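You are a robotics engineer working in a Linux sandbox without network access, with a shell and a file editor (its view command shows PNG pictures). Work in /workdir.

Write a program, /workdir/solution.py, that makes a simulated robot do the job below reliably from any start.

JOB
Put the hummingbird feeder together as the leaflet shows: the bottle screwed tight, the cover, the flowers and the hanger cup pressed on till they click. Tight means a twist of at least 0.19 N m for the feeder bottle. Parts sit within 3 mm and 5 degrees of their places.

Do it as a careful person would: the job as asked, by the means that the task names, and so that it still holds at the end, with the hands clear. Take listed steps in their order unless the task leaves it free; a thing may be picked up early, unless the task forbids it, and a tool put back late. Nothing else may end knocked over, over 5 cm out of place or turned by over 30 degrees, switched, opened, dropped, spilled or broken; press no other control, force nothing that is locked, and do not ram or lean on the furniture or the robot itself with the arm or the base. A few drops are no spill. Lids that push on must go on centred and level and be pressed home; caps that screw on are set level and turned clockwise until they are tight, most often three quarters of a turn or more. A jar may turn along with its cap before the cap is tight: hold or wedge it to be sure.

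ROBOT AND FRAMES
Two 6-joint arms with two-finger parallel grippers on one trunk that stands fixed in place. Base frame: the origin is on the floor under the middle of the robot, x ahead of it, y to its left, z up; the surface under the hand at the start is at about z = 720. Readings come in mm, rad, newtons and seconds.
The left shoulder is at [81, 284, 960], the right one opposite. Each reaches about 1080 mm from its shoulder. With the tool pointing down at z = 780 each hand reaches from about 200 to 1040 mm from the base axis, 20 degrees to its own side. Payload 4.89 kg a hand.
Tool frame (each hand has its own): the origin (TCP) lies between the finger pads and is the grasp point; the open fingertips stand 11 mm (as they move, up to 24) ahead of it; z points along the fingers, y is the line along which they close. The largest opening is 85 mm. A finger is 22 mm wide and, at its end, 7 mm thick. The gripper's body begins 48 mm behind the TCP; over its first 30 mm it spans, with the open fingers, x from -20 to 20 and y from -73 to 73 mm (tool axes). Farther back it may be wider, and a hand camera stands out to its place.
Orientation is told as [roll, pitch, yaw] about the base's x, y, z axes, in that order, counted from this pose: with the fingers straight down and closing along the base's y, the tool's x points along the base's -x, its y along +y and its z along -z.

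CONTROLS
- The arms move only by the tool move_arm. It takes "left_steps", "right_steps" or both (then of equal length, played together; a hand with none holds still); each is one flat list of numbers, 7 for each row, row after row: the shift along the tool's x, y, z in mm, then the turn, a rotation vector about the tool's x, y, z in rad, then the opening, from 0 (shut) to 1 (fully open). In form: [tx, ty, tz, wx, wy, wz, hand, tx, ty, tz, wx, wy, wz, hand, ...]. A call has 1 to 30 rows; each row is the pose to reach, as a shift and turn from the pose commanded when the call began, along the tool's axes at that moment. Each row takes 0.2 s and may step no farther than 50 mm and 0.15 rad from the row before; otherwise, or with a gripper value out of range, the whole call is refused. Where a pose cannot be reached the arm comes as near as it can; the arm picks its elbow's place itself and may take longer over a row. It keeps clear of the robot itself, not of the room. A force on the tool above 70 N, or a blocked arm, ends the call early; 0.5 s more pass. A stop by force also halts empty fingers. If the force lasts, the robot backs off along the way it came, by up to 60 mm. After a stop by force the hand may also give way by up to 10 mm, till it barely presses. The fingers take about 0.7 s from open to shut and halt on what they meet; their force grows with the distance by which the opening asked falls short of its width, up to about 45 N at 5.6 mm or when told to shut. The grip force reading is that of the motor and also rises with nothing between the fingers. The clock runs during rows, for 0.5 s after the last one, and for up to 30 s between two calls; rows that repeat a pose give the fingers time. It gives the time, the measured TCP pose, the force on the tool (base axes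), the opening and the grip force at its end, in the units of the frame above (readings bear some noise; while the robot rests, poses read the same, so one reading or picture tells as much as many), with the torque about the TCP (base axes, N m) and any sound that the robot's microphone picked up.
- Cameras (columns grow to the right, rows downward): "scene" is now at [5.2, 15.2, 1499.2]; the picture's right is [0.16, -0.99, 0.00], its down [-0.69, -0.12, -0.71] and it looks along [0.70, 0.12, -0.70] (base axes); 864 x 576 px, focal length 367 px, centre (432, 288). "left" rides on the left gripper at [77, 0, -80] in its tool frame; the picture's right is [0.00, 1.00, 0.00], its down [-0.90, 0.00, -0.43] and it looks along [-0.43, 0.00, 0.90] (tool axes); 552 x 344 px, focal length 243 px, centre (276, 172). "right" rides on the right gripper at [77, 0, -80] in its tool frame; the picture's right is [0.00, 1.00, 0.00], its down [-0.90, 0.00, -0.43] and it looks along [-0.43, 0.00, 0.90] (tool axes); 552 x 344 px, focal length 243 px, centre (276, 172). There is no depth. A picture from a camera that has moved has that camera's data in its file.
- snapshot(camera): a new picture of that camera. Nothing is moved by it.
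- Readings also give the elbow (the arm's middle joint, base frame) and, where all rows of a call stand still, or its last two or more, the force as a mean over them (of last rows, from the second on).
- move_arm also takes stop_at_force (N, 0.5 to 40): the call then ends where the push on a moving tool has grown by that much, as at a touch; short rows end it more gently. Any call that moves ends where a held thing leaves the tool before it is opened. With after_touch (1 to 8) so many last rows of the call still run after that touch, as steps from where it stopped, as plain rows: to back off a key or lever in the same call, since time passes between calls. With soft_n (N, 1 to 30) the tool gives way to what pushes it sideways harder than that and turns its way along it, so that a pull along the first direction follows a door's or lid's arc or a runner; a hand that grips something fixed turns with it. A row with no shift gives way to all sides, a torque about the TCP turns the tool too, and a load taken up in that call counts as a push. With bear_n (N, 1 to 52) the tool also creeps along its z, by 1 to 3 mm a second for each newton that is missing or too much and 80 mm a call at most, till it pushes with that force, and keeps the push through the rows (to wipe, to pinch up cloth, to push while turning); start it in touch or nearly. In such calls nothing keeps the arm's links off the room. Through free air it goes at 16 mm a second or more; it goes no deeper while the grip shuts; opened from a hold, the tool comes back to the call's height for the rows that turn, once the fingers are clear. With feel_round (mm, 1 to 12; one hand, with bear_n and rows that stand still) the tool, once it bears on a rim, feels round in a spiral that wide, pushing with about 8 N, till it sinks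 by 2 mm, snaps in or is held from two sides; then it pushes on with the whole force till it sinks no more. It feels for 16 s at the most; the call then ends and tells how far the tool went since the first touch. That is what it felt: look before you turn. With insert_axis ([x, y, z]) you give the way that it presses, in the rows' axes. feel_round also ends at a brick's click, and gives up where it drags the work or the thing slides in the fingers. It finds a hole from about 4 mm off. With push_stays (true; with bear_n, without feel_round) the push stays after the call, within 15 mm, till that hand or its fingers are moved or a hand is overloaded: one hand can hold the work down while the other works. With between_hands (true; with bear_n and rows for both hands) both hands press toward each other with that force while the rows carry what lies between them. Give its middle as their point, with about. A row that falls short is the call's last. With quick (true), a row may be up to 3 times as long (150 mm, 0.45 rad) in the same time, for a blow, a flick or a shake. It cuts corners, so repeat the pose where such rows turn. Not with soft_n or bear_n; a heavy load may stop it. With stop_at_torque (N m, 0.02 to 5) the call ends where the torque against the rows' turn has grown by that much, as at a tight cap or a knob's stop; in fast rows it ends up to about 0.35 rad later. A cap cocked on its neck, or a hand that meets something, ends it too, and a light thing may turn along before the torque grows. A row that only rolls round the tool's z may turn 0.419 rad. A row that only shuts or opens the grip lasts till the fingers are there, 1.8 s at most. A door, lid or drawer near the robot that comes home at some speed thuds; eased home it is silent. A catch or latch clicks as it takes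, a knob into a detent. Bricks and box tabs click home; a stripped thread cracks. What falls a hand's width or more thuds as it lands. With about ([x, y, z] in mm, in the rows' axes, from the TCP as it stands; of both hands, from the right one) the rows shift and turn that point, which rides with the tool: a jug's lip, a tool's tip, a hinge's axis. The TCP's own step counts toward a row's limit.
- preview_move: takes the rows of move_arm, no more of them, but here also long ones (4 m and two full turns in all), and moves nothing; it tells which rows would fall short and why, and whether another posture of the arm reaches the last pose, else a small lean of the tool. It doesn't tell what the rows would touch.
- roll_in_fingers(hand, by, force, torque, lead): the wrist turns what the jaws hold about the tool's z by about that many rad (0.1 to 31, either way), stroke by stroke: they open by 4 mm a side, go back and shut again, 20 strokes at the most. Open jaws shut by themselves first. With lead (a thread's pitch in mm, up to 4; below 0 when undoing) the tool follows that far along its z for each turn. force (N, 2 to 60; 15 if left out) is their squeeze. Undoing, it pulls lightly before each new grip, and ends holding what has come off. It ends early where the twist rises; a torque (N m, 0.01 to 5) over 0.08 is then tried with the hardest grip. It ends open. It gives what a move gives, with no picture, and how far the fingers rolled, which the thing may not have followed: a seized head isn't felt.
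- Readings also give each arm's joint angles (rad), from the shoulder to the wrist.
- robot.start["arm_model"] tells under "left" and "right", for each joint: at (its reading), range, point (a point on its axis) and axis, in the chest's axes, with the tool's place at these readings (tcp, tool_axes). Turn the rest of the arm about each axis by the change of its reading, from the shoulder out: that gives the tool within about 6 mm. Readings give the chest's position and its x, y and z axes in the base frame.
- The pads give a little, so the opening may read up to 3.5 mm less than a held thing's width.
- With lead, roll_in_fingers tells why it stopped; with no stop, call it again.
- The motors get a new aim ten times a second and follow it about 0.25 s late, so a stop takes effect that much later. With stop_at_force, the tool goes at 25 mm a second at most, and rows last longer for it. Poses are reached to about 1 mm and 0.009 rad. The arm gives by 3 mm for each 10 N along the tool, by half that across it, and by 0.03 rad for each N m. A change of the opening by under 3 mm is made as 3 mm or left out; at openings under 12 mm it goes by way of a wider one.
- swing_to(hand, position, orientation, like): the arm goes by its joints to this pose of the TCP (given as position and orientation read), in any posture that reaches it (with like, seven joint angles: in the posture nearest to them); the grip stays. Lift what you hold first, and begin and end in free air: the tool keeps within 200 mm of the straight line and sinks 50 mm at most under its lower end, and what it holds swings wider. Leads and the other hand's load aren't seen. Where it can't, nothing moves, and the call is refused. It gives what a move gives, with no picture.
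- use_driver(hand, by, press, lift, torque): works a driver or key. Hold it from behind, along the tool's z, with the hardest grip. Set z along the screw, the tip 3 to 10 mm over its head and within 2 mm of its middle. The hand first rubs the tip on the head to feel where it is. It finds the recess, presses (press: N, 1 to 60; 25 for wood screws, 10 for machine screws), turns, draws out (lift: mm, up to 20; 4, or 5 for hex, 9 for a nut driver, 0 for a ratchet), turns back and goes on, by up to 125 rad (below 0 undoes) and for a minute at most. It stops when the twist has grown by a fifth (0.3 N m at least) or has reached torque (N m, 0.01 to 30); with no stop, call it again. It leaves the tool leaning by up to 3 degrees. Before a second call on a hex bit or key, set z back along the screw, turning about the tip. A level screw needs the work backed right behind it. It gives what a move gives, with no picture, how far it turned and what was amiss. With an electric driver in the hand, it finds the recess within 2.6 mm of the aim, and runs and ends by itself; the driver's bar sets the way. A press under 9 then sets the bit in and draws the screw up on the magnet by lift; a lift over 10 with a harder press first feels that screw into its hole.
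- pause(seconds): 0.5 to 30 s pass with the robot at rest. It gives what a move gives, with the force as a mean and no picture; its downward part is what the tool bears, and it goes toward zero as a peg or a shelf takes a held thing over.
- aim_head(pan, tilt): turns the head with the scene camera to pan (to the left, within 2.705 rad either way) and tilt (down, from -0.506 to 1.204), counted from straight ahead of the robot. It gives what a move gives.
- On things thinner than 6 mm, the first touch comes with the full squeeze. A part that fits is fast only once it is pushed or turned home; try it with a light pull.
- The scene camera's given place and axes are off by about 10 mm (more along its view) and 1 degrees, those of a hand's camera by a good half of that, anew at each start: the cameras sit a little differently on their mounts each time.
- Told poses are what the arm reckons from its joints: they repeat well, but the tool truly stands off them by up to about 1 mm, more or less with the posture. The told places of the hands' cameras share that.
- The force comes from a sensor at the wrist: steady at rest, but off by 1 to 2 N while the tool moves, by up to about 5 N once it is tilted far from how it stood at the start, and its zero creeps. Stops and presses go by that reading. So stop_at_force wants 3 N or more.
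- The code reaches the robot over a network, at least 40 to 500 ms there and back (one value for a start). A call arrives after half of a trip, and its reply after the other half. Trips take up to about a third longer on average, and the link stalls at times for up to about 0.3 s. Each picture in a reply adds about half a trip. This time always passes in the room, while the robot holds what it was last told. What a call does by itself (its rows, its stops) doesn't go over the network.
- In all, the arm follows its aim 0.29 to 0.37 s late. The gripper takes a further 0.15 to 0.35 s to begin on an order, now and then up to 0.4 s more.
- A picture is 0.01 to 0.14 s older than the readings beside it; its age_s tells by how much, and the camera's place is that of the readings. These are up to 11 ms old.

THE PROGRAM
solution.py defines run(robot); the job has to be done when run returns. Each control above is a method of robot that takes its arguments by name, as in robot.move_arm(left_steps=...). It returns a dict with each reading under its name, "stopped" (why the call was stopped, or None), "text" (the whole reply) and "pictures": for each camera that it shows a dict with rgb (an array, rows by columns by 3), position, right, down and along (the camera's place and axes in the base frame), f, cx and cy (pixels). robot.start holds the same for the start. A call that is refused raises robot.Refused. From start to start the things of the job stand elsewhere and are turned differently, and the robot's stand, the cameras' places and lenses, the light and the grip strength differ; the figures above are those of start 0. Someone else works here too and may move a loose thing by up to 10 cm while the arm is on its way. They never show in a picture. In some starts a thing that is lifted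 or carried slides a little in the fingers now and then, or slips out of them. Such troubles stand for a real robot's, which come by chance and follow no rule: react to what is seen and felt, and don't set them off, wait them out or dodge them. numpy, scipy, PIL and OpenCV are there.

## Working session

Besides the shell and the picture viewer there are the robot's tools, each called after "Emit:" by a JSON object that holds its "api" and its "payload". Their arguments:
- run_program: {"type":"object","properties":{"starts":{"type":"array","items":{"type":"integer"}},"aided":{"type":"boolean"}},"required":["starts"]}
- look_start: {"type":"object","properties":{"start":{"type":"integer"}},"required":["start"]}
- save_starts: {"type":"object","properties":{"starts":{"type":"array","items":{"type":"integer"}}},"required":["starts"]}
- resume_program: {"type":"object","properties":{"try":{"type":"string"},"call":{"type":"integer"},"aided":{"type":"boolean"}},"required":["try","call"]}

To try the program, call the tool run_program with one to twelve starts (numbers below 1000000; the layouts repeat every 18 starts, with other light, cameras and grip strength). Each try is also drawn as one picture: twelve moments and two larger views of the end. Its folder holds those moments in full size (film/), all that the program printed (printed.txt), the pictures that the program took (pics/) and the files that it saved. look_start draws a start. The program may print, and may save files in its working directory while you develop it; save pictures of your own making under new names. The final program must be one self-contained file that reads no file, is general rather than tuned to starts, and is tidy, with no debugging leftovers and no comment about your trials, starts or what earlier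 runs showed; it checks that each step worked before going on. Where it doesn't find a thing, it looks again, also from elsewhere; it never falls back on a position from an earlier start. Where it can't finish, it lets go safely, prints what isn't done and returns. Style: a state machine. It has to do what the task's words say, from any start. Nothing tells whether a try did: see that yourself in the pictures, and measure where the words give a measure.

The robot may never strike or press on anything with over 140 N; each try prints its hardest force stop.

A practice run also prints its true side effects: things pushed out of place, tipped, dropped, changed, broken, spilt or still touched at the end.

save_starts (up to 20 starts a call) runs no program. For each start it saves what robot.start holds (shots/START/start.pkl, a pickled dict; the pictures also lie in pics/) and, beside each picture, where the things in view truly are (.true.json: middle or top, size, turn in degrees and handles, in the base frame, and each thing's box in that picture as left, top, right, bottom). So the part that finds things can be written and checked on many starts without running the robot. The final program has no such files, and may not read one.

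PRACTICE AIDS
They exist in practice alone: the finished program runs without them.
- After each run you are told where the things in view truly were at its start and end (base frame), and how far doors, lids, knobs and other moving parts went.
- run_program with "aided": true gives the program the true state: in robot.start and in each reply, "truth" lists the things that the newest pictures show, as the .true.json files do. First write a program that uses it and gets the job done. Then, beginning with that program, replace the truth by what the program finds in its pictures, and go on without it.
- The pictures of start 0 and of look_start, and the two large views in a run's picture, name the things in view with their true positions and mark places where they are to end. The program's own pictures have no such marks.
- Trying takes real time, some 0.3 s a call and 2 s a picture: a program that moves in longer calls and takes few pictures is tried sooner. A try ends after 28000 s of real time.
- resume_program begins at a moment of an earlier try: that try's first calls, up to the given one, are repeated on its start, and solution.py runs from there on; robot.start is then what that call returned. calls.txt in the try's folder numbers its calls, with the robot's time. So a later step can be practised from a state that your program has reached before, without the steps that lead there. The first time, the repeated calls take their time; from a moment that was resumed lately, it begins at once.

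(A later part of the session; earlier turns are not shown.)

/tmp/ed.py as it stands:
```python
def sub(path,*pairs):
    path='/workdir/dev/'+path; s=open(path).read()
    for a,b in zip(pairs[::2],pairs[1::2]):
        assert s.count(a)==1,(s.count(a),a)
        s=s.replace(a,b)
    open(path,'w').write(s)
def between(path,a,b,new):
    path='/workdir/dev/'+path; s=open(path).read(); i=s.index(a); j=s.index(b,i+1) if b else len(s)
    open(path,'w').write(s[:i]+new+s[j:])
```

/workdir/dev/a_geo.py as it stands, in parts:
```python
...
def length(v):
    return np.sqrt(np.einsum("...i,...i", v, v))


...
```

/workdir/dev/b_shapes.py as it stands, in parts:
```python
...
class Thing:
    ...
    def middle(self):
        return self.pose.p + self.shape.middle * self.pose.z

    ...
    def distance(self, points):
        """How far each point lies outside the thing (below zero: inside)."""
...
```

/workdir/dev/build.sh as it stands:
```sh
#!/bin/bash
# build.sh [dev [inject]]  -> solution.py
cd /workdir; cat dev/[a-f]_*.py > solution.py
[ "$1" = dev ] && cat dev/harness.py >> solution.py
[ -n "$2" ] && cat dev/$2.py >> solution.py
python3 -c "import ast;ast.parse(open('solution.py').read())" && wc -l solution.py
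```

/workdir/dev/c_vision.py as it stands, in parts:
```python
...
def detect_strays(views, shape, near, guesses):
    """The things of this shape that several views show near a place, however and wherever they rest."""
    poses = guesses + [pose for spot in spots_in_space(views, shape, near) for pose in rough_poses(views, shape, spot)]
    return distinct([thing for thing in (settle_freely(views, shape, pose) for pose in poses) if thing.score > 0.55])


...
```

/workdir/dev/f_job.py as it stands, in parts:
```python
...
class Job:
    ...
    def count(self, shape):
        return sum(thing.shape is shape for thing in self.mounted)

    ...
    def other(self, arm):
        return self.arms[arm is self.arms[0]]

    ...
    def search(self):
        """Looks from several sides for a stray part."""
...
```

```bash
cd /workdir; grep -h -E " stray |# true " runs/0{2,3,4}*/trace.txt | grep -v "^$" | cut -c1-190 | awk '!s[$0]++' | head -70
```

```text
   # pic 29 stray cover [933. 317. 735.] tilt0.1 s0.91 ERR[-0.3  0.7 -0.5] truetilt0 
   # true cover [((933.0, 316.0, 736.0), 0)] 4 views
   # pic 46 stray cover [747. 174. 750.] tilt16.1 s0.77 ERR[-0.1  0.1 -1. ] truetilt17 propped
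   # true cover [((747.0, 174.0, 751.0), 17)] 4 views
   # pic 73 stray flower [611. 153. 763.] tilt3.7 s0.87 ERR[ 0.6  0.8 -0.2] truetilt0 propped
   # true flower [((610.0, 152.0, 763.0), 0), ((703.0, -181.0, 732.0), 0), ((852.0, -332.0, 732.0), 0), ((926.0, -310.0, 732.0), 0)] 4 views
   # pic 97 stray flower [658. 197. 760.] tilt61.1 s0.79 ERR[-0.7 -0.6  0.1] truetilt63 propped
   # true flower [((659.0, 198.0, 760.0), 63), ((703.0, -181.0, 732.0), 0), ((852.0, -332.0, 732.0), 0), ((926.0, -310.0, 732.0), 0)] 4 views
   # true flower [((555.0, -103.0, 12.0), 180), ((696.0, 171.0, 754.0), 0), ((703.0, -181.0, 732.0), 0), ((852.0, -332.0, 732.0), 0)] 4 views
   # true flower [((555.0, -103.0, 12.0), 180), ((616.0, 152.0, 754.0), 0), ((665.0, 122.0, 754.0), 0), ((696.0, 171.0, 754.0), 0)] 4 views
   # pic 33 stray cover [601.   9. 752.] tilt18.4 s0.71 ERR[-0.4  0.6  0.3] truetilt19 propped
   # true cover [((601.0, 8.0, 752.0), 19)] 4 views
   # pic 60 stray flower [573.  39. 756.] tilt2.7 s0.85 ERR[1.  0.3 0.9] truetilt0 propped
   # true flower [((572.0, 39.0, 755.0), 0), ((841.0, -229.0, 732.0), 0), ((896.0, -1.0, 732.0), 0), ((905.0, -144.0, 732.0), 0)] 4 views
   # pic 87 stray flower [500.  89. 761.] tilt66.2 s0.83 ERR[-0.5  0.6  0.5] truetilt66 propped
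   # true flower [((500.0, 88.0, 760.0), 66), ((574.0, 38.0, 754.0), 0), ((841.0, -229.0, 732.0), 0), ((905.0, -144.0, 732.0), 0)] 4 views
   # pic 112 stray flower [510.  82. 754.] tilt2.2 s0.86 ERR[0.6 0.3 0.4] truetilt0 propped
   # true flower [((509.0, 82.0, 754.0), 0), ((575.0, 37.0, 754.0), 0), ((841.0, -229.0, 732.0), 0), ((905.0, -144.0, 732.0), 0)] 4 views
   # pic 154 stray bottle [405.  29. 748.] tilt90.4 s0.78 ERR[-0.7 -0.3 -0.4] truetilt90 
   # true bottle [((406.0, 29.0, 748.0), 90)] 4 views
   # true cup [((888.0, 212.0, 744.0), 90)] 4 views
   # pic 33 stray cover [560. -61. 757.] tilt0.3 s0.80 ERR[-0.1  0.2 -0.3] truetilt0 propped
   # true cover [((560.0, -61.0, 757.0), 0)] 4 views
   # pic 60 stray flower [566. -16. 760.] tilt62.5 s0.82 ERR[ 1.  -0.9 -0.3] truetilt63 propped
   # true flower [((565.0, -15.0, 760.0), 63), ((624.0, 202.0, 732.0), 0), ((670.0, 135.0, 732.0), 0), ((984.0, 120.0, 732.0), 0)] 4 views
   # pic 77 stray flower [631. -85. 748.] tilt114.7 s0.68 ERR[ 0.7 -0.3  1.1] truetilt112 propped
   # true flower [((624.0, 202.0, 732.0), 0), ((630.0, -85.0, 747.0), 112), ((670.0, 135.0, 732.0), 0), ((984.0, 120.0, 732.0), 0)] 4 views
   # pic 104 stray flower [542. -97. 754.] tilt0.5 s0.84 ERR[-0.2 -0.2  0.3] truetilt0 propped
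   # pic 104 stray flower [631. -85. 748.] tilt113.8 s0.72 ERR[ 1.  -0.1  1.3] truetilt113 propped
   # true flower [((542.0, -97.0, 754.0), 0), ((578.0, -24.0, 755.0), 0), ((630.0, -85.0, 747.0), 113), ((984.0, 120.0, 732.0), 0)] 4 views
   # pic 150 stray flower [ 764. -314.  754.] tilt1.3 s0.86 ERR[ 0.2  0.4 -0.1] truetilt0 propped
   # pic 150 stray flower [ 761. -174.  728.] tilt63.1 s0.74 ERR[-1.4  0.4 -1. ] truetilt63 
   # true flower [((762.0, -174.0, 729.0), 63), ((764.0, -314.0, 754.0), 0), ((828.0, -263.0, 755.0), 0), ((849.0, -340.0, 747.0), 111)] 4 views
   # pic 217 stray flower [ 623. -179.  754.] tilt0.6 s0.84 ERR[-0.2 -0.   0.4] truetilt0 propped
   # pic 217 stray flower [ 647. -266.  748.] tilt113.3 s0.80 ERR[-0.6 -0.9  0.9] truetilt113 propped
   # true flower [((623.0, -179.0, 754.0), 0), ((648.0, -265.0, 747.0), 113), ((662.0, -125.0, 747.0), 144), ((701.0, -205.0, 755.0), 0)] 4 views
   # pic 252 stray flower [ 602. -100.  755.] tilt0.5 s0.82 ERR[ 0.2 -0.4  0.2] truetilt0 propped
   # pic 252 stray flower [647. -25. 749.] tilt146.6 s0.77 ERR[-1.2 -0.8  1.6] truetilt146 propped
   # true flower [((523.0, -89.0, 747.0), 114), ((581.0, -21.0, 754.0), 0), ((602.0, -100.0, 755.0), 0), ((648.0, -24.0, 747.0), 146)] 4 views
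   # pic 276 stray flower [522. -88. 748.] tilt112.4 s0.82 ERR[-1.5 -0.6  1.2] truetilt113 propped
   # true flower [((524.0, -87.0, 747.0), 113), ((553.0, -70.0, 754.0), 0), ((582.0, -20.0, 754.0), 0), ((649.0, -24.0, 747.0), 145)] 4 views
   # pic 291 stray flower [648. -24. 748.] tilt143.0 s0.77 ERR[-1.2 -0.2  1.3] truetilt145 propped
   # pic 291 stray flower [522. -88. 748.] tilt113.2 s0.75 ERR[-1.8 -1.3  0.7] truetilt113 propped
   # pic 306 stray flower [648. -24. 749.] tilt145.7 s0.77 ERR[-0.9 -0.1  2. ] truetilt145 propped
   # pic 306 stray flower [522. -88. 748.] tilt111.5 s0.75 ERR[-1.7 -1.   0.6] truetilt113 propped
   # pic 33 stray cover [739.  35. 750.] tilt15.8 s0.76 ERR[-0.8  0.5 -0.3] truetilt16 propped
   # true cover [((740.0, 35.0, 750.0), 16)] 4 views
   # pic 60 stray flower [718. 111. 749.] tilt147.3 s0.74 ERR[-0.7  0.   1.6] truetilt146 propped
   # true flower [((650.0, -118.0, 732.0), 0), ((719.0, 111.0, 747.0), 146), ((795.0, -217.0, 732.0), 0), ((890.0, 86.0, 732.0), 0)] 4 views
   # pic 77 stray flower [710. 108. 749.] tilt145.9 s0.78 ERR[-1.2  0.1  1.6] truetilt147 propped
   # true flower [((650.0, -118.0, 732.0), 0), ((711.0, 108.0, 747.0), 147), ((795.0, -217.0, 732.0), 0), ((890.0, 86.0, 732.0), 0)] 4 views
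   # pic 96 stray flower [709. 107. 748.] tilt142.7 s0.76 ERR[-0.7 -0.7  1.2] truetilt144 propped
   # true flower [((650.0, -118.0, 732.0), 0), ((710.0, 108.0, 747.0), 144), ((795.0, -217.0, 732.0), 0), ((890.0, 86.0, 732.0), 0)] 4 views
   # pic 113 stray flower [709. 105. 748.] tilt145.5 s0.76 ERR[-0.4 -0.2  1.3] truetilt146 propped
   # true flower [((650.0, -118.0, 732.0), 0), ((709.0, 105.0, 747.0), 146), ((795.0, -217.0, 732.0), 0), ((890.0, 86.0, 732.0), 0)] 4 views
   # pic 130 stray flower [680. 112. 748.] tilt141.3 s0.78 ERR[-1.  -0.8  1.5] truetilt145 propped
   # true flower [((650.0, -118.0, 732.0), 0), ((681.0, 113.0, 747.0), 145), ((795.0, -217.0, 732.0), 0), ((890.0, 86.0, 732.0), 0)] 4 views
   # pic 149 stray flower [683. 100. 748.] tilt140.9 s0.75 ERR[-0.1 -0.4  1.3] truetilt144 propped
   # true flower [((650.0, -118.0, 732.0), 0), ((683.0, 100.0, 747.0), 144), ((795.0, -217.0, 732.0), 0), ((890.0, 86.0, 732.0), 0)] 4 views
   # pic 181 stray flower [646.  30. 755.] tilt3.6 s0.87 ERR[0.3 0.3 0.2] truetilt0 propped
   # pic 181 stray flower [ 651. -118.  731.] tilt3.3 s0.85 ERR[ 0.5 -0.3 -0.5] truetilt0 
   # true flower [((646.0, 30.0, 755.0), 0), ((650.0, -118.0, 732.0), 0), ((661.0, 86.0, 754.0), 0), ((795.0, -217.0, 732.0), 0)] 4 views
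   # pic 210 stray flower [482.  46. 727.] tilt61.5 s0.75 ERR[-0.1  0.9 -1.7] truetilt63 
   # true flower [((482.0, 45.0, 729.0), 63), ((606.0, 100.0, 754.0), 0), ((647.0, 29.0, 754.0), 0), ((662.0, 85.0, 754.0), 0)] 4 views
   # true bottle [((558.0, -185.0, 748.0), 90)] 4 views
   # true cup [((424.0, 38.0, 28.0), 54)] 4 views
   # pic 33 stray cover [527. 239. 762.] tilt8.6 s0.61 ERR[-0.3 -0.7  0.6] truetilt8 propped
   # true cover [((527.0, 240.0, 761.0), 8)] 4 views
   # pic 60 stray flower [630.  60. 732.] tilt2.4 s0.89 ERR[-0.5  0.1  0.5] truetilt0 
   # pic 60 stray flower [574. 176. 756.] tilt1.0 s0.86 ERR[-0.2 -0.7  1.3] truetilt0 propped
```

```bash
cd /workdir; python3 - <<'E'
import glob,re
for f in sorted(glob.glob('runs/0[2-4]*/trace.txt')):
    maps=[]
    for l in open(f):
        if 'STATE survey' in l: maps=[]
        m=re.search(r'map (\w+) \[.*s(\d\.\d+) ERR\[(.*?)\] truetilt(\d+)',l)
        if m:
            e=[float(x) for x in m.group(3).split()]; 
            if sum(x*x for x in e)**.5>9 and m.group(1) in('cover','cup','bottle','flower'): print(f[5:18],l.strip()[2:110])
E
```

```text
021_start7/tr map flower [682. -36. 729.] tilt63.7 s0.82 ERR[9.9 5.1 0.2] truetilt62
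024_start37/t map cover [743. 174. 736.] tilt0.0 s0.80 ERR[ -3.5   0.4 -14.5] truetilt17
024_start37/t map flower [593. 158. 732.] tilt0.0 s0.78 ERR[-17.3   5.7 -31. ] truetilt0
024_start37/t map flower [ 855. -352.  732.] tilt180.0 s0.68 ERR[  3.3 -19.9  -0. ] truetilt0
024_start39/t map cover [596.  10. 736.] tilt0.0 s0.69 ERR[ -5.    1.6 -15.5] truetilt19
024_start41/t map flower [621. -95. 729.] tilt62.5 s0.82 ERR[ -9.2  -9.5 -17.8] truetilt112
024_start41/t map flower [620. -95. 729.] tilt62.5 s0.82 ERR[-10.1 -10.3 -17.8] truetilt112
024_start41/t map flower [ 771. -245.  729.] tilt62.5 s0.77 ERR[  1.7  -5.8 -17.8] truetilt113
024_start41/t map flower [ 853. -336.  729.] tilt62.5 s0.69 ERR[  3.9   3.9 -17.8] truetilt111
024_start41/t map flower [ 638. -275.  729.] tilt62.5 s0.84 ERR[ -9.5  -9.5 -17.8] truetilt112
024_start41/t map flower [ 662. -120.  732.] tilt0.0 s0.86 ERR[  0.1   4.9 -15. ] truetilt144
024_start41/t map flower [ 651. -279.  729.] tilt62.5 s0.81 ERR[  3.1 -13.6 -17.8] truetilt112
024_start41/t map flower [ 662. -121.  732.] tilt0.0 s0.87 ERR[ -0.2   4.3 -15. ] truetilt144
024_start41/t map flower [ 649. -278.  729.] tilt62.5 s0.81 ERR[  1.  -12.9 -17.8] truetilt112
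024_start41/t map flower [643. -28. 729.] tilt62.5 s0.88 ERR[ -5.4  -4.  -17.8] truetilt146
024_start41/t map flower [519. -78. 729.] tilt62.5 s0.81 ERR[ -4.   10.8 -17.8] truetilt114
024_start41/t map flower [643. -28. 729.] tilt62.5 s0.90 ERR[ -5.   -3.7 -17.8] truetilt146
024_start41/t map flower [516. -86. 729.] tilt62.5 s0.79 ERR[ -7.5   2.7 -17.8] truetilt114
024_start41/t map flower [515. -93. 729.] tilt62.5 s0.64 ERR[ -8.1  -4.  -17.8] truetilt114
024_start41/t map flower [645. -27. 729.] tilt62.5 s0.89 ERR[ -2.7  -3.  -17.8] truetilt146
024_start41/t map flower [521. -79. 729.] tilt62.5 s0.80 ERR[ -2.7   7.9 -17.8] truetilt113
024_start41/t map flower [644. -27. 729.] tilt62.5 s0.88 ERR[ -3.7  -3.1 -17.8] truetilt146
024_start41/t map flower [523. -95. 729.] tilt62.5 s0.78 ERR[ -0.   -6.2 -17.8] truetilt114
024_start41/t map flower [645. -28. 729.] tilt62.5 s0.92 ERR[ -3.4  -3.8 -17.8] truetilt146
024_start41/t map flower [520. -79. 729.] tilt62.5 s0.76 ERR[ -3.9   8.4 -17.8] truetilt113
025_start42/t map cover [738.  40. 736.] tilt0.0 s0.76 ERR[ -2.    5.4 -13.5] truetilt16
025_start42/t map flower [722. 113. 732.] tilt0.0 s0.88 ERR[  3.3   2.4 -15. ] truetilt146
025_start42/t map flower [715. 111. 732.] tilt0.0 s0.85 ERR[  3.5   2.6 -15. ] truetilt147
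025_start42/t map flower [714. 110. 732.] tilt0.0 s0.88 ERR[  2.7   1.9 -15. ] truetilt147
025_start42/t map flower [712. 107. 732.] tilt0.0 s0.86 ERR[  1.3  -1.2 -15. ] truetilt147
025_start42/t map flower [683. 115. 732.] tilt0.0 s0.87 ERR[  2.3   1.9 -15. ] truetilt145
025_start42/t map flower [677. 100. 729.] tilt62.5 s0.88 ERR[ -5.7   0.4 -17.8] truetilt144
025_start47/t map flower [515. 213. 732.] tilt0.0 s0.82 ERR[-18.5   6.8 -31. ] truetilt0
025_start47/t map flower [644. 220. 729.] tilt62.5 s0.82 ERR[ -5.9   5.2 -18.8] truetilt112
025_start47/t map flower [640. 209. 732.] tilt0.0 s0.74 ERR[ -9.6  -5.7 -16. ] truetilt112
025_start51/t map flower [630. 208. 729.] tilt62.5 s0.75 ERR[  2.7  35.8 -30.8] truetilt63
025_start51/t map bottle [626. 748. 748.] tilt90.0 s0.66 ERR[-37.1 611.2 -95. ] truetilt0
030_start3006 map flower [621. -87. 732.] tilt180.0 s0.86 ERR[-50.8 144.9   0. ] truetilt0
```

```bash
cd /workdir; cat > /tmp/e3.py <<'E'
exec(open('/tmp/ed.py').read())
between('f_job.py','''        for thing in detect_strays(views, shape, near, seats)''','''        return self.choose

    def choose''','''        found = [thing for thing in detect_strays(views, shape, near, seats)
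                 if self.feeder.distance(thing.middle[None]) > -4]
        known = [thing for thing in self.things if thing.shape is shape]
        for thing in found:
            same = [other for other in known if length(other.middle - thing.middle) < 45]
            if same:
                known.remove(min(same, key=lambda other: length(other.middle - thing.middle)))
        likeliest = sorted(known + found, key=lambda thing: -thing.score)[:shape.count - self.count(shape)]
        self.things = [thing for thing in self.things if thing.shape is not shape] + likeliest
''')
E
python3 /tmp/e3.py; grep -n "def distinct" -A10 dev/c_vision.py; dev/build.sh dev; cat /tmp/audit.py
```

```text
395:def distinct(things):
396-    kept = []
397-    for thing in sorted(things, key=lambda thing: -thing.score):
398-        if all(length(level(thing.middle - other.middle)) > 1.5 * thing.shape.radius for other in kept):
399-            kept.append(thing)
400-    return kept
401-
402-
403-def pads_place(pictures, mount, wood):
404-    """Where the TCP is in a hand camera's axes, from the open fingers that stand still in its pictures."""
405-    view = View(dict(pictures[0], rgb=np.median([picture["rgb"] for picture in pictures], axis=0)), mount, wood)
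2198 solution.py
import sys,glob,re
for d in sorted(sum((glob.glob('/workdir/runs/'+a+'*') for a in sys.argv[1:]),[])):
    t=open(d+'/trace.txt').read().split('\n')
    state=None;out=[];tries=0;cnt={}
    for l in t:
        m=re.match(r'\s+# STATE (\w+)',l)
        if m:
            if state=='mount' and tries>1: out.append(f'mount x{tries}@{n}')
            state=m.group(1);tries=0;cnt[state]=cnt.get(state,0)+1;continue
        m=re.match(r'(\d+) t',l)
        if m: n=m.group(1)
        if state=='mount' and "{'stop_at_force': 4}" in l: tries+=1
        if state=='mount' and "{'bear_n': 10}" in l and 'gap55' not in l and 'gap56' not in l and 'gap54' not in l: out.append(f'b10@{n}')
        if state=='mount' and re.search(r"'bear_n': (3[6-9]|4[5-9]|5\d)",l): out.append(f'hard@{n}')
        if state=='pick' and 'stop_at_force' in l and 'stopped' in l: out.append(f'picktouch@{n}')
        if 'feeder False' in l: out.append(f'fF@{n}')
        if 'pop' in l: out.append(f'POP@{n}')
        if 'thud' in l: out.append(f'thud@{n}')
        m=re.search(r'F\[(.*?)\]',l)
        if m and 'bear_n' not in l and 'move_arm' in l:
            f=sum(float(x)**2 for x in m.group(1).split(','))**.5
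            if f>8: out.append(f'F{f:.0f}@{n}{state}')
    print(d[-11:],{k:v for k,v in cnt.items() if k in('approach','pick','lay_down','survey','search')},' '.join(out))
```

Emit:
{"api": "run_program", "payload": {"starts": [3037,3033,3022,3024,3026,3027,3028,3030], "aided": true}}

```text
start 3037: the program ran to its end; ended at 850 s after 317 calls; force stops 0; side effects: none; picture: runs/053_start3037/film.png
truly, at the start (base frame, mm): feeder dish middle [927.0, 114.0, 733.0], turned -169.0 degrees; feeder cover middle [713.0, 323.0, 736.0], turned 102.0 degrees; feeder flower middle [743.0, 76.0, 732.0], turned 13.0 degrees; feeder flower middle [968.0, -197.0, 732.0], turned 59.0 degrees; feeder flower middle [742.0, -117.0, 732.0], turned 74.0 degrees; feeder flower middle [789.0, -12.0, 732.0], turned 94.0 degrees; feeder bottle middle [731.0, -310.0, 748.0], turned -78.0 degrees; hanger cup middle [908.0, 309.0, 744.0], turned 32.0 degrees; flower block middle [665.0, -100.0, 729.0], turned -106.0 degrees; bottle block middle [910.0, -70.0, 732.0], turned -90.0 degrees
truly, at the end (base frame, mm): feeder dish middle [624.0, 141.0, 733.0], turned 178.0 degrees; feeder cover middle [624.0, 141.0, 756.0], turned 88.0 degrees; feeder flower middle [651.0, 110.0, 754.0], turned 1.0 degrees; feeder flower middle [593.0, 113.0, 754.0], turned 76.0 degrees; feeder flower middle [596.0, 171.0, 754.0], turned -138.0 degrees; feeder flower middle [654.0, 168.0, 754.0], turned 103.0 degrees; feeder bottle middle [624.0, 141.0, 831.0], turned -96.0 degrees; hanger cup middle [624.0, 141.0, 931.0], turned -85.0 degrees
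the cover is pressed home
the flower is pressed home
the flower is pressed home
the flower is pressed home
the flower is pressed home
the bottle is in the collar
the bottle took 3.0 turns and 0.35 N m; it stands -0.6 mm off its seat
the cup is pressed home
the feeder is put together

start 3033: the program ran to its end; ended at 626 s after 263 calls; force stops 0; side effects: none; picture: runs/053_start3033/film.png
truly, at the start (base frame, mm): feeder dish middle [845.0, 159.0, 733.0], turned -80.0 degrees; feeder cover middle [851.0, 348.0, 736.0], turned -92.0 degrees; feeder flower middle [659.0, 111.0, 732.0], turned -91.0 degrees; feeder flower middle [630.0, 60.0, 732.0], turned 135.0 degrees; feeder flower middle [864.0, -193.0, 732.0], turned 96.0 degrees; feeder flower middle [599.0, -71.0, 732.0], turned 35.0 degrees; feeder bottle middle [801.0, -92.0, 748.0], turned 17.0 degrees; hanger cup middle [702.0, 512.0, 744.0], turned 172.0 degrees; flower block middle [725.0, -65.0, 729.0], turned -90.0 degrees
truly, at the end (base frame, mm): feeder dish middle [662.0, 254.0, 733.0], turned -62.0 degrees; feeder cover middle [662.0, 254.0, 756.0], turned -92.0 degrees; feeder flower middle [634.0, 284.0, 754.0], turned -95.0 degrees; feeder flower middle [690.0, 224.0, 754.0], turned 117.0 degrees; feeder flower middle [692.0, 282.0, 754.0], turned 146.0 degrees; feeder flower middle [632.0, 226.0, 754.0], turned 34.0 degrees; feeder bottle middle [662.0, 254.0, 831.0], turned -96.0 degrees; hanger cup middle [662.0, 254.0, 931.0], turned 89.0 degrees
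the cover is pressed home
the flower is pressed home
the flower is pressed home
the flower is pressed home
the flower is pressed home
the bottle is in the collar
the bottle took 3.0 turns and 0.34 N m; it stands -0.0 mm off its seat
the cup is pressed home
the feeder is put together

start 3022: the program ran to its end; ended at 818 s after 348 calls; force stops 0; side effects: none; picture: runs/053_start3022/film.png
truly, at the start (base frame, mm): feeder dish middle [704.0, 251.0, 733.0], turned 96.0 degrees; feeder cover middle [747.0, 497.0, 736.0], turned -91.0 degrees; feeder flower middle [802.0, 126.0, 732.0], turned -92.0 degrees; feeder flower middle [888.0, 182.0, 732.0], turned -15.0 degrees; feeder flower middle [660.0, -60.0, 732.0], turned 146.0 degrees; feeder flower middle [525.0, 154.0, 732.0], turned -144.0 degrees; feeder bottle middle [1017.0, 65.0, 748.0], turned 9.0 degrees; hanger cup middle [814.0, 612.0, 744.0], turned -13.0 degrees; flower block middle [725.0, -15.0, 729.0], turned -90.0 degrees; bottle block middle [860.0, 30.0, 732.0], turned -90.0 degrees
truly, at the end (base frame, mm): feeder dish middle [702.0, 249.0, 733.0], turned 94.0 degrees; feeder cover middle [702.0, 249.0, 756.0], turned -86.0 degrees; feeder flower middle [733.0, 222.0, 754.0], turned 15.0 degrees; feeder flower middle [729.0, 280.0, 754.0], turned -7.0 degrees; feeder flower middle [676.0, 218.0, 754.0], turned 177.0 degrees; feeder flower middle [672.0, 276.0, 754.0], turned -140.0 degrees; feeder bottle middle [702.0, 249.0, 831.0], turned 61.0 degrees; hanger cup middle [702.0, 249.0, 931.0], turned -89.0 degrees
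the cover is pressed home
the flower is pressed home
the flower is pressed home
the flower is pressed home
the flower is pressed home
the bottle is in the collar
the bottle took 3.0 turns and 0.40 N m; it stands +0.8 mm off its seat
the cup is pressed home
the feeder is put together

start 3024: the program ran to its end; ended at 959 s after 393 calls; force stops 0; side effects: none; picture: runs/053_start3024/film.png
truly, at the start (base frame, mm): feeder dish middle [889.0, 127.0, 733.0], turned -84.0 degrees; feeder cover middle [624.0, 499.0, 736.0], turned 126.0 degrees; feeder flower middle [762.0, 29.0, 732.0], turned 82.0 degrees; feeder flower middle [931.0, -176.0, 732.0], turned 179.0 degrees; feeder flower middle [880.0, -151.0, 732.0], turned -11.0 degrees; feeder flower middle [672.0, -232.0, 732.0], turned 130.0 degrees; feeder bottle middle [685.0, 131.0, 748.0], turned -125.0 degrees; hanger cup middle [800.0, 313.0, 744.0], turned -146.0 degrees; flower block middle [725.0, -115.0, 729.0], turned -90.0 degrees; bottle block middle [860.0, -70.0, 732.0], turned -90.0 degrees
truly, at the end (base frame, mm): feeder dish middle [583.0, 20.0, 733.0], turned -101.0 degrees; feeder cover middle [583.0, 20.0, 756.0], turned 108.0 degrees; feeder flower middle [546.0, 38.0, 754.0], turned 84.0 degrees; feeder flower middle [564.0, -17.0, 754.0], turned 90.0 degrees; feeder flower middle [601.0, 56.0, 754.0], turned 19.0 degrees; feeder flower middle [619.0, 1.0, 754.0], turned 119.0 degrees; feeder bottle middle [583.0, 20.0, 831.0], turned 81.0 degrees; hanger cup middle [583.0, 20.0, 931.0], turned 90.0 degrees
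mount: the cover has slipped out of the fingers
the cover is pressed home
the flower is pressed home
the flower is pressed home
the flower is pressed home
mount: the flower has slipped out of the fingers
the flower is pressed home
the bottle is in the collar
the bottle took 3.0 turns and 0.35 N m; it stands +0.7 mm off its seat
the cup is pressed home
the feeder is put together

start 3026: the program ran to its end; ended at 707 s after 285 calls; force stops 0; side effects: none; picture: runs/053_start3026/film.png
truly, at the start (base frame, mm): feeder dish middle [791.0, 122.0, 733.0], turned -118.0 degrees; feeder cover middle [582.0, 233.0, 736.0], turned 150.0 degrees; feeder flower middle [627.0, 14.0, 732.0], turned -56.0 degrees; feeder flower middle [912.0, -231.0, 732.0], turned -18.0 degrees; feeder flower middle [763.0, -250.0, 732.0], turned -86.0 degrees; feeder flower middle [613.0, -238.0, 732.0], turned -41.0 degrees; feeder bottle middle [833.0, -338.0, 748.0], turned 65.0 degrees; hanger cup middle [796.0, 435.0, 744.0], turned -42.0 degrees; flower block middle [675.0, -165.0, 729.0], turned -90.0 degrees; bottle block middle [810.0, -120.0, 732.0], turned -90.0 degrees; leaflet middle [1039.0, 242.0, 853.0], turned -93.0 degrees
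truly, at the end (base frame, mm): feeder dish middle [742.0, 99.0, 733.0], turned -140.0 degrees; feeder cover middle [742.0, 99.0, 756.0], turned 160.0 degrees; feeder flower middle [759.0, 62.0, 754.0], turned -70.0 degrees; feeder flower middle [779.0, 116.0, 754.0], turned -9.0 degrees; feeder flower middle [725.0, 136.0, 754.0], turned -111.0 degrees; feeder flower middle [705.0, 82.0, 754.0], turned -39.0 degrees; feeder bottle middle [742.0, 99.0, 831.0], turned 86.0 degrees; hanger cup middle [742.0, 99.0, 931.0], turned 89.0 degrees
the cover is pressed home
the flower is pressed home
the flower is pressed home
the flower is pressed home
the flower is pressed home
the bottle is in the collar
the bottle took 3.0 turns and 0.34 N m; it stands +0.1 mm off its seat
the cup is pressed home
the feeder is put together

start 3027: the program ran to its end; ended at 701 s after 298 calls; force stops 0; side effects: none; picture: runs/053_start3027/film.png
truly, at the start (base frame, mm): feeder dish middle [822.0, 170.0, 733.0], turned 30.0 degrees; feeder cover middle [627.0, 278.0, 736.0], turned 4.0 degrees; feeder flower middle [905.0, -144.0, 732.0], turned 136.0 degrees; feeder flower middle [896.0, -1.0, 732.0], turned -67.0 degrees; feeder flower middle [677.0, 16.0, 732.0], turned 159.0 degrees; feeder flower middle [841.0, -229.0, 732.0], turned 47.0 degrees; feeder bottle middle [744.0, -81.0, 748.0], turned 1.0 degrees; hanger cup middle [647.0, 158.0, 744.0], turned 165.0 degrees; flower block middle [675.0, -115.0, 729.0], turned -90.0 degrees; bottle block middle [810.0, -70.0, 732.0], turned -90.0 degrees
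truly, at the end (base frame, mm): feeder dish middle [541.0, 38.0, 733.0], turned 16.0 degrees; feeder cover middle [541.0, 38.0, 756.0], turned -15.0 degrees; feeder flower middle [505.0, 18.0, 754.0], turned 132.0 degrees; feeder flower middle [520.0, 74.0, 754.0], turned 7.0 degrees; feeder flower middle [561.0, 3.0, 754.0], turned 160.0 degrees; feeder flower middle [576.0, 59.0, 754.0], turned 59.0 degrees; feeder bottle middle [541.0, 38.0, 831.0], turned 80.0 degrees; hanger cup middle [541.0, 38.0, 931.0], turned 85.0 degrees
the cover is pressed home
the flower is pressed home
the flower is pressed home
the flower is pressed home
the flower is pressed home
the bottle is in the collar
the bottle took 3.0 turns and 0.34 N m; it stands -0.7 mm off its seat
the cup is pressed home
the feeder is put together

start 3028: the program ran to its end; ended at 849 s after 321 calls; force stops 0; side effects: none; picture: runs/053_start3028/film.png
truly, at the start (base frame, mm): feeder dish middle [775.0, 20.0, 733.0], turned -109.0 degrees; feeder cover middle [911.0, 243.0, 736.0], turned 166.0 degrees; feeder flower middle [1030.0, -131.0, 732.0], turned -121.0 degrees; feeder flower middle [650.0, -157.0, 732.0], turned -179.0 degrees; feeder flower middle [934.0, -173.0, 732.0], turned -112.0 degrees; feeder flower middle [665.0, -294.0, 732.0], turned 77.0 degrees; feeder bottle middle [918.0, -307.0, 748.0], turned 142.0 degrees; hanger cup middle [678.0, 334.0, 744.0], turned -18.0 degrees; flower block middle [725.0, -215.0, 729.0], turned -90.0 degrees; bottle block middle [860.0, -170.0, 732.0], turned -90.0 degrees
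truly, at the end (base frame, mm): feeder dish middle [661.0, 61.0, 733.0], turned -143.0 degrees; feeder cover middle [661.0, 61.0, 756.0], turned 157.0 degrees; feeder flower middle [646.0, 99.0, 754.0], turned 126.0 degrees; feeder flower middle [699.0, 76.0, 754.0], turned 173.0 degrees; feeder flower middle [677.0, 23.0, 754.0], turned -160.0 degrees; feeder flower middle [623.0, 45.0, 754.0], turned 69.0 degrees; feeder bottle middle [661.0, 61.0, 831.0], turned -98.0 degrees; hanger cup middle [661.0, 61.0, 931.0], turned 90.0 degrees
lift: the dish has slipped out of the fingers
the cover is pressed home
the flower is pressed home
the flower is pressed home
the flower is pressed home
the flower is pressed home
the bottle is in the collar
the bottle took 3.0 turns and 0.34 N m; it stands +1.6 mm off its seat
the cup is pressed home
the feeder is put together

start 3030: the program ran to its end; ended at 683 s after 281 calls; force stops 0; side effects: none; picture: runs/053_start3030/film.png
truly, at the start (base frame, mm): feeder dish middle [615.0, 234.0, 733.0], turned 123.0 degrees; feeder cover middle [840.0, 360.0, 736.0], turned 81.0 degrees; feeder flower middle [890.0, 86.0, 732.0], turned -163.0 degrees; feeder flower middle [795.0, -217.0, 732.0], turned 119.0 degrees; feeder flower middle [882.0, 143.0, 732.0], turned 129.0 degrees; feeder flower middle [650.0, -118.0, 732.0], turned -126.0 degrees; feeder bottle middle [943.0, -50.0, 748.0], turned 53.0 degrees; hanger cup middle [797.0, 185.0, 744.0], turned 109.0 degrees; flower block middle [676.0, -154.0, 729.0], turned -107.0 degrees; bottle block middle [810.0, -70.0, 732.0], turned -90.0 degrees
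truly, at the end (base frame, mm): feeder dish middle [665.0, 83.0, 733.0], turned 102.0 degrees; feeder cover middle [665.0, 83.0, 756.0], turned 72.0 degrees; feeder flower middle [701.0, 101.0, 754.0], turned -136.0 degrees; feeder flower middle [628.0, 64.0, 754.0], turned 120.0 degrees; feeder flower middle [684.0, 46.0, 754.0], turned 136.0 degrees; feeder flower middle [646.0, 119.0, 754.0], turned -155.0 degrees; feeder bottle middle [665.0, 83.0, 831.0], turned 88.0 degrees; hanger cup middle [665.0, 83.0, 931.0], turned 90.0 degrees
the cover is pressed home
the flower is pressed home
the flower is pressed home
the flower is pressed home
the flower is pressed home
the bottle is in the collar
the bottle took 3.0 turns and 0.35 N m; it stands -0.1 mm off its seat
the cup is pressed home
the feeder is put together
```

```bash
cd /workdir; mkdir -p versions/v9; cp dev/[a-f]_*.py versions/v9/; python3 /tmp/audit.py 053; for d in runs/053_*; do n=$(grep -n "the cup is pressed home" $d/trace.txt | tail -1 | cut -d: -f1); echo $d; head -$n $d/trace.txt | tail -16 | grep -E "soft_n|'stop_at_force': 7|bear_n" | sed -E "s/ t[0-9.]+ move_arm//; s/stopped in.*/STOP/" | cut -c1-150 | tail -6; done
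```

```text
3_start3022 {'survey': 1, 'approach': 12, 'pick': 12, 'lay_down': 4} mount x2@342
3_start3024 {'survey': 3, 'approach': 11, 'pick': 11, 'lay_down': 2, 'search': 2} 
3_start3026 {'survey': 1, 'approach': 10, 'pick': 10, 'lay_down': 2} 
3_start3027 {'survey': 1, 'approach': 10, 'pick': 10, 'lay_down': 3} 
3_start3028 {'survey': 2, 'approach': 10, 'pick': 10, 'lay_down': 2} 
3_start3030 {'survey': 1, 'approach': 9, 'pick': 9, 'lay_down': 2} 
3_start3033 {'survey': 1, 'approach': 8, 'pick': 8, 'lay_down': 1} 
3_start3037 {'survey': 1, 'approach': 11, 'pick': 11, 'lay_down': 3} 
runs/053_start3022
330 right n20 {'stop_at_force': 7} p[703.8, 248.9, 834.8] F[-1.7, -0.2, -0.8] Tz-0.03 gap85.2  
332 right n10 {'bear_n': 22.8, 'soft_n': 1.5} p[705.2, 248.3, 843.2] F[-1.9, -1.0, -23.1] Tz-0.07 gap54.8  
333 right n10 {'bear_n': 32.8, 'soft_n': 1.5} p[705.4, 248.0, 847.2] F[-1.2, -0.7, -32.7] Tz-0.02 gap54.8  
334 right n10 {'bear_n': 42.8, 'soft_n': 1.5} p[705.7, 247.2, 852.3] F[0.0, -0.3, -41.9] Tz-0.04 gap54.8  ['heard: snap']
335 right n10 {'bear_n': 2.8, 'soft_n': 1.5} p[703.4, 248.4, 835.7] F[-0.4, -0.4, -1.6] Tz0.4 gap54.8  
339 left n6 {'bear_n': 2.6} p[705.1, 244.9, 931.2] F[-1.2, 0.2, 3.0] Tz-0.01 gap47.6  
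runs/053_start3024
377 right n20 {'stop_at_force': 7} p[581.8, 17.8, 835.0] F[1.7, 0.5, 3.7] Tz0.14 gap85.2  
379 right n10 {'bear_n': 18.2, 'soft_n': 1.5} p[583.5, 18.2, 844.6] F[2.5, 0.5, -18.7] Tz0.13 gap55.6  
380 right n10 {'bear_n': 28.2, 'soft_n': 1.5} p[584.4, 18.3, 848.9] F[3.6, -1.5, -29.2] Tz0.1 gap55.6  ['heard: snap']
381 right n10 {'bear_n': 1.0, 'soft_n': 1.5} p[583.6, 17.2, 837.8] F[0.3, 2.2, -0.6] Tz0.15 gap55.6  
385 left n6 {'bear_n': 2.6} p[583.1, 24.7, 929.6] F[0.1, -0.9, 3.3] Tz-0.08 gap47.6  
runs/053_start3026
270 right n20 {'stop_at_force': 7} p[742.5, 101.0, 835.7] F[-0.7, 0.8, 2.1] Tz-0.09 gap85.3  
272 right n10 {'bear_n': 19.5, 'soft_n': 1.5} p[743.7, 101.8, 845.2] F[-0.4, -0.7, -20.9] Tz-0.1 gap55.1  ['heard: snap']
273 right n10 {'bear_n': 1.0, 'soft_n': 1.5} p[743.1, 101.1, 837.9] F[-1.8, 2.7, 0.8] Tz-0.38 gap55.1  
277 left n6 {'bear_n': 1.3} p[742.7, 106.9, 929.7] F[-2.5, -4.1, 1.3] Tz0.15 gap47.6  
runs/053_start3027
282 right n19 {'stop_at_force': 7} p[540.6, 38.5, 835.8] F[1.2, -0.6, -2.8] Tz0.18 gap85.2  
284 right n10 {'bear_n': 25.4, 'soft_n': 1.5} p[541.9, 39.2, 844.7] F[2.2, -1.4, -26.2] Tz0.17 gap55.5  
285 right n10 {'bear_n': 35.4, 'soft_n': 1.5} p[542.6, 39.1, 849.1] F[2.8, -0.9, -34.4] Tz0.1 gap55.5  ['heard: snap']
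286 right n10 {'bear_n': 5.4, 'soft_n': 1.5} p[541.8, 37.8, 837.6] F[-3.0, 3.1, -3.5] Tz0.1 gap55.5  
290 left n6 {'bear_n': 3.4} p[540.9, 40.5, 929.8] F[-0.7, -3.0, 2.1] Tz0.01 gap47.7  
runs/053_start3028
305 right n20 {'stop_at_force': 7} p[661.9, 61.0, 835.1] F[-1.9, -2.3, 1.3] Tz0.04 gap85.2  
307 right n10 {'bear_n': 20.7, 'soft_n': 1.5} p[661.9, 61.7, 844.3] F[-0.8, -2.9, -21.3] Tz0.04 gap55.5  
308 right n10 {'bear_n': 30.7, 'soft_n': 1.5} p[662.8, 62.2, 849.7] F[-0.8, -2.6, -28.8] Tz-0.01 gap55.5  ['heard: snap']
309 right n10 {'bear_n': 1.0, 'soft_n': 1.5} p[661.4, 61.3, 836.4] F[-4.0, 0.3, 1.9] Tz-0.16 gap55.5  
313 left n6 {'bear_n': 2.7} p[661.3, 66.5, 930.4] F[2.5, -0.7, 3.0] Tz-0.29 gap47.7  
runs/053_start3030
264 right n20 {'stop_at_force': 7} p[664.9, 82.2, 835.1] F[1.3, -0.1, -1.6] Tz0.11 gap85.2  
266 right n10 {'bear_n': 23.9, 'soft_n': 1.5} p[665.4, 82.9, 843.8] F[2.1, -0.6, -24.7] Tz0.12 gap54.8  
267 right n10 {'bear_n': 33.9, 'soft_n': 1.5} p[665.4, 83.6, 847.5] F[2.7, -1.3, -33.5] Tz0.09 gap54.8  
268 right n10 {'bear_n': 43.9, 'soft_n': 1.5} p[666.4, 82.9, 852.8] F[3.7, -1.4, -43.4] Tz0.11 gap54.8  ['heard: snap']
269 right n10 {'bear_n': 3.9, 'soft_n': 1.5} p[664.9, 81.8, 836.0] F[-0.7, 1.3, -3.4] Tz0.17 gap54.8  
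273 left n6 {'bear_n': 4.1} p[664.4, 87.5, 929.6] F[2.3, 0.7, 4.9] Tz-0.18 gap47.5  
runs/053_start3033
247 right n20 {'stop_at_force': 7} p[662.1, 252.8, 834.8] F[0.5, -0.3, 2.5] Tz0.04 gap85.2  
249 right n10 {'bear_n': 19.6, 'soft_n': 1.5} p[662.7, 254.0, 842.8] F[1.5, -0.8, -19.6] Tz0.07 gap55.2  
250 right n10 {'bear_n': 29.6, 'soft_n': 1.5} p[663.2, 254.4, 847.7] F[0.9, -1.5, -28.1] Tz0.0 gap55.2  ['heard: snap']
251 right n10 {'bear_n': 1.0, 'soft_n': 1.5} p[662.0, 253.2, 836.8] F[-0.8, -0.1, -0.7] Tz0.01 gap55.2  
255 left n6 {'bear_n': 2.5} p[662.4, 259.1, 930.5] F[-1.0, 0.5, 2.6] Tz-0.06 gap47.5  
runs/053_start3037
298 left n8 {'stop_at_force': 7} p[622.7, 132.6, 931.1] F[0.0, 0.0, 3.0] Tz0.08 gap47.7 STOP
300 right n19 {'stop_at_force': 7} p[622.3, 138.7, 835.5] F[-2.0, 0.3, 0.0] Tz-0.13 gap85.2  
302 right n10 {'bear_n': 22.2, 'soft_n': 1.5} p[623.5, 138.3, 843.7] F[-1.9, 0.6, -22.7] Tz-0.19 gap55.2  
303 right n10 {'bear_n': 32.2, 'soft_n': 1.5} p[623.9, 138.2, 847.9] F[0.0, 1.5, -32.5] Tz-0.24 gap55.2  ['heard: snap']
304 right n10 {'bear_n': 2.2, 'soft_n': 1.5} p[622.5, 139.1, 836.1] F[-2.3, 0.8, -1.5] Tz-0.15 gap55.2  
308 left n6 {'bear_n': 2.8} p[623.4, 132.8, 930.3] F[0.1, 0.0, 1.4] Tz0.08 gap47.7  
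```

View /workdir/runs/053_start3027/film.png

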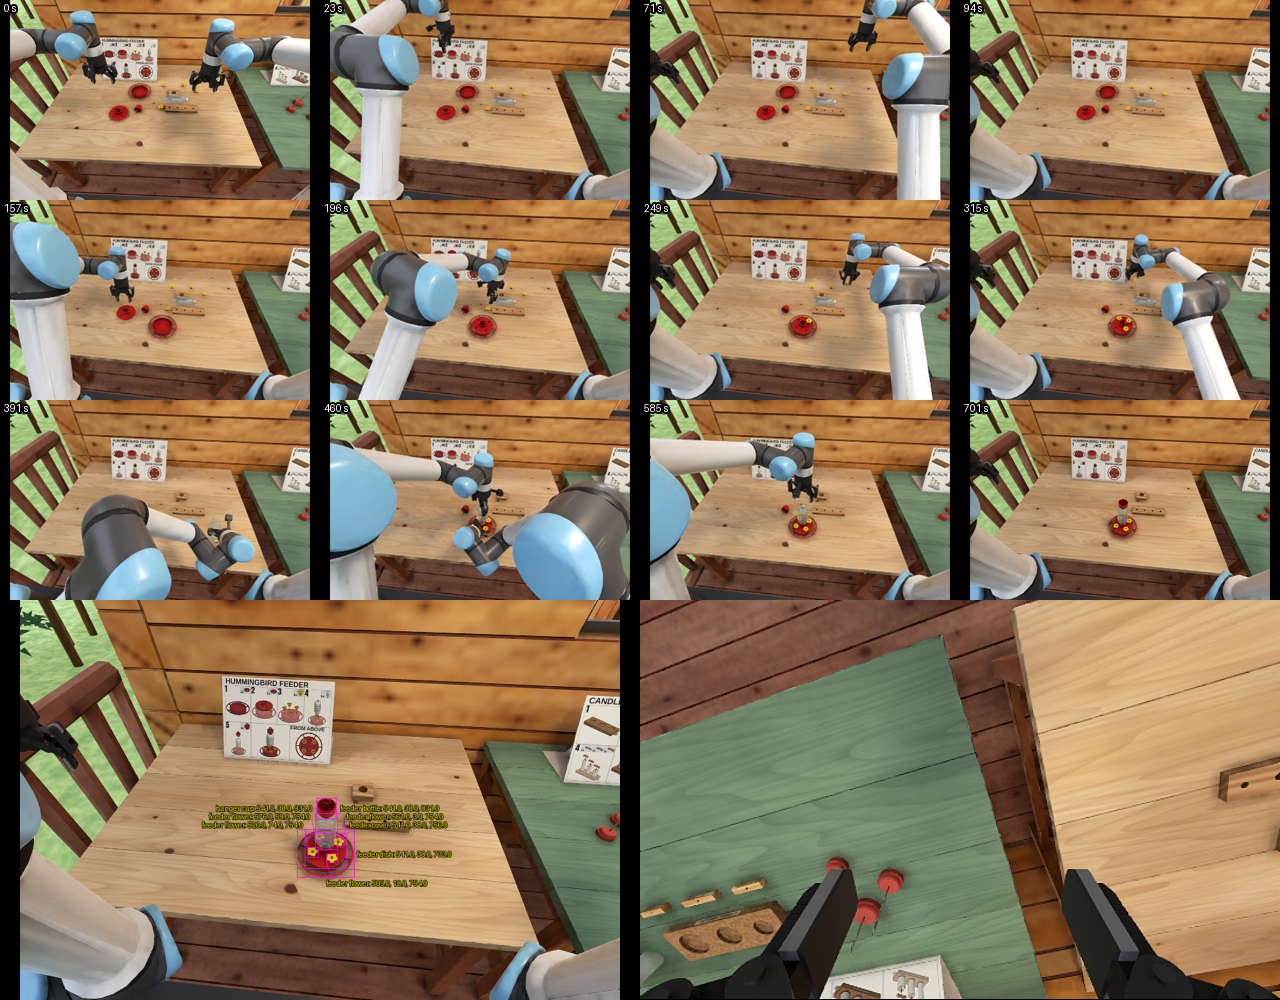

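```bash
cd /workdir; awk '/^31[0-9] /,/^332 /' runs/053_start3022/trace.txt | sed -E "s/ t[0-9.]+ move_arm//; s/stopped in.*/STOP/" | cut -c1-190 | head -50
```

```text
311 left n30 {} p[706.6, 124.2, 989.7] F[-0.9, 0.1, 0.3] Tz-0.07 gap47.6  
312 left n3 {} p[704.9, 124.2, 990.5] F[-0.5, 0.2, 0.4] Tz-0.05 gap47.6  
   # pic 73 held cup [704. 129. 991.] tilt0.2 s0.81 ERR[-0.5  1.5  0.5] truetilt0 seen0.65 surp0.7 dfoot [-0.1  0.4  0.2] dang 0.2 foot [704.5 128.5 962. ]
   # pic 73 feeder True dish [705. 249. 733.] tilt0.0 s0.80 ERR[0.9 0.6 0. ] truetilt0 yaw48.0 off x120.07 y0.49 z242.0
314 left n15 {} p[705.1, 245.0, 946.2] F[-0.2, -0.2, 1.0] Tz0.01 gap47.6  
   # pic 74 held cup [705. 249. 947.] tilt0.3 s0.82 ERR[-0.2  1.1  0.2] truetilt0 seen0.64 surp0.2 dfoot [ 0.  -0.1 -0.1] dang 0.2 foot [704.9 249.2 917.7]
   # pic 74 feeder True dish [705. 249. 733.] tilt0.0 s0.80 ERR[0.7 0.8 0. ] truetilt0 yaw48.0 off x-0.42 y0.13 z197.7
316 left n3 {} p[705.2, 244.9, 941.2] F[-0.3, 0.1, 0.8] Tz0.0 gap47.6  
317 left n11 {'stop_at_force': 4} p[705.3, 244.1, 937.7] F[-0.9, -0.1, 1.7] Tz-0.05 gap47.6 STOP
318 left n9 {'stop_at_force': 7} p[705.2, 244.1, 937.7] F[-0.9, 0.0, 2.5] Tz-0.05 gap47.6 STOP
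319 left n10 {'bear_n': 10.8} p[705.1, 244.1, 937.3] F[-1.8, 0.9, 10.3] Tz-0.04 gap47.6  
320 left n6 {'bear_n': 2.8} p[704.9, 244.5, 937.0] F[-0.5, -0.4, 0.5] Tz-0.04 gap47.6  
321 left n3 {} p[704.9, 244.6, 948.0] F[-0.5, -0.2, 0.2] Tz-0.04 gap47.6  
323 left n14 {} p[709.0, 124.7, 991.1] F[0.1, 0.2, 0.6] Tz0.03 gap47.6  
   # pic 76 held cup [709. 129. 992.] tilt0.0 s0.82 ERR[-0.3  0.9  1.1] truetilt0 seen0.64 surp0.1 dfoot [-0.1  0.   0. ] dang 0.1 foot [708.7 128.9 962.6]
   # pic 76 feeder True dish [704. 249. 733.] tilt0.0 s0.80 ERR[0.4 0.7 0. ] truetilt0 yaw48.2 off x119.84 y4.44 z242.6
325 left n13 {} p[704.5, 244.9, 946.9] F[-0.2, -0.3, 0.2] Tz0.01 gap47.6  
   # pic 77 held cup [704. 249. 948.] tilt0.2 s0.83 ERR[0.3 1.  0.9] truetilt0 seen0.64 surp0.2 dfoot [ 0.1 -0.1 -0.1] dang 0.0 foot [704.2 248.9 918.4]
   # pic 77 feeder True dish [704. 249. 733.] tilt0.0 s0.80 ERR[0.5 0.9 0. ] truetilt0 yaw48.2 off x-0.08 y-0.29 z198.4
327 left n3 {} p[704.8, 244.9, 940.5] F[-0.3, 0.1, 0.6] Tz0.0 gap47.6  
328 left n10 {'stop_at_force': 4} p[704.8, 244.9, 932.0] F[-0.8, 0.2, 1.9] Tz-0.02 gap47.6 STOP
329 right n28 {} p[628.3, 228.4, 879.9] F[-1.3, -0.2, -0.8] Tz-0.01 gap85.2  
330 right n20 {'stop_at_force': 7} p[703.8, 248.9, 834.8] F[-1.7, -0.2, -0.8] Tz-0.03 gap85.2  
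331 right n1 {} p[703.7, 248.7, 835.0] F[-1.3, -0.9, -0.6] Tz0.0 gap54.8  
332 right n10 {'bear_n': 22.8, 'soft_n': 1.5} p[705.2, 248.3, 843.2] F[-1.9, -1.0, -23.1] Tz-0.07 gap54.8  
```

```bash
cd /workdir; cat dev/inject.py; python3 dev/sim.py "[66,104,114]" | cut -c1-330
```

```text
# ==== dev fault injection: the harness lets go of parts near the feeder
_INJ={}
_line_up=Job.line_up
def _inj_line_up(self,arm,tool_at):
    if 'rng' not in _INJ:
        _INJ['rng']=np.random.default_rng(int(abs(self.link.robot.start['left_position'][0]*10+self.link.robot.start['pictures']['scene']['f']*1000)))
        _INJ['left']={COVER:1,FLOWER:3,BOTTLE:1,CUP:1}
    rng,shape=_INJ['rng'],arm.load.shape
    _line_up(self,arm,tool_at)
    if _INJ['left'][shape]>0 and not _INJ.get('skip'):
        _INJ['left'][shape]-=1; _INJ['skip']=True
        d=rng.choice([0,1,1])*rng.uniform(3,{FLOWER:25,COVER:60,BOTTLE:30,CUP:20}[shape])*heading(rng.uniform(0,7)); up=rng.uniform(4,22)
        goal=arm.pose.shifted(d+up*Z)
        if self.room(arm).along(arm,[goal],arm.gap+16,arm.load)<2: goal=arm.pose.shifted(d+(up+22)*Z)
        arm.move(arm.pose.shifted((goal.p[2]-arm.pose.p[2])*Z)); arm.move(goal)
        _dbg('INJECT',shape.name,(goal.p-tool_at(FITTINGS[shape].missed).p).round(0))
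        thing=arm.held; arm.load=None
        arm.set_gap(arm.gap+16); self.link.call('pause',seconds=1.0)
        raise Setback(f'INJECTED drop of the {shape.name}',thing)
    _INJ['skip']=False
Job.line_up=_inj_line_up
66 BAD cpu5 rows608 at[640  60] lays:di,fl low:[] ['choose: no hand can take the flower'] part flower [1077.  -37.  734.] tilt63 dir70 
104 BAD cpu5 rows563 at[540  20] lays:di low:[] ['choose: no hand can take the flower'] part flower [1031.  -41.  734.] tilt63 dir-126 
114 BAD cpu5 rows468 at[700 120] lays:di low:[] ['choose: no hand can take the flower'] part flower [1113. -303.  734.] tilt63 dir-127 
```

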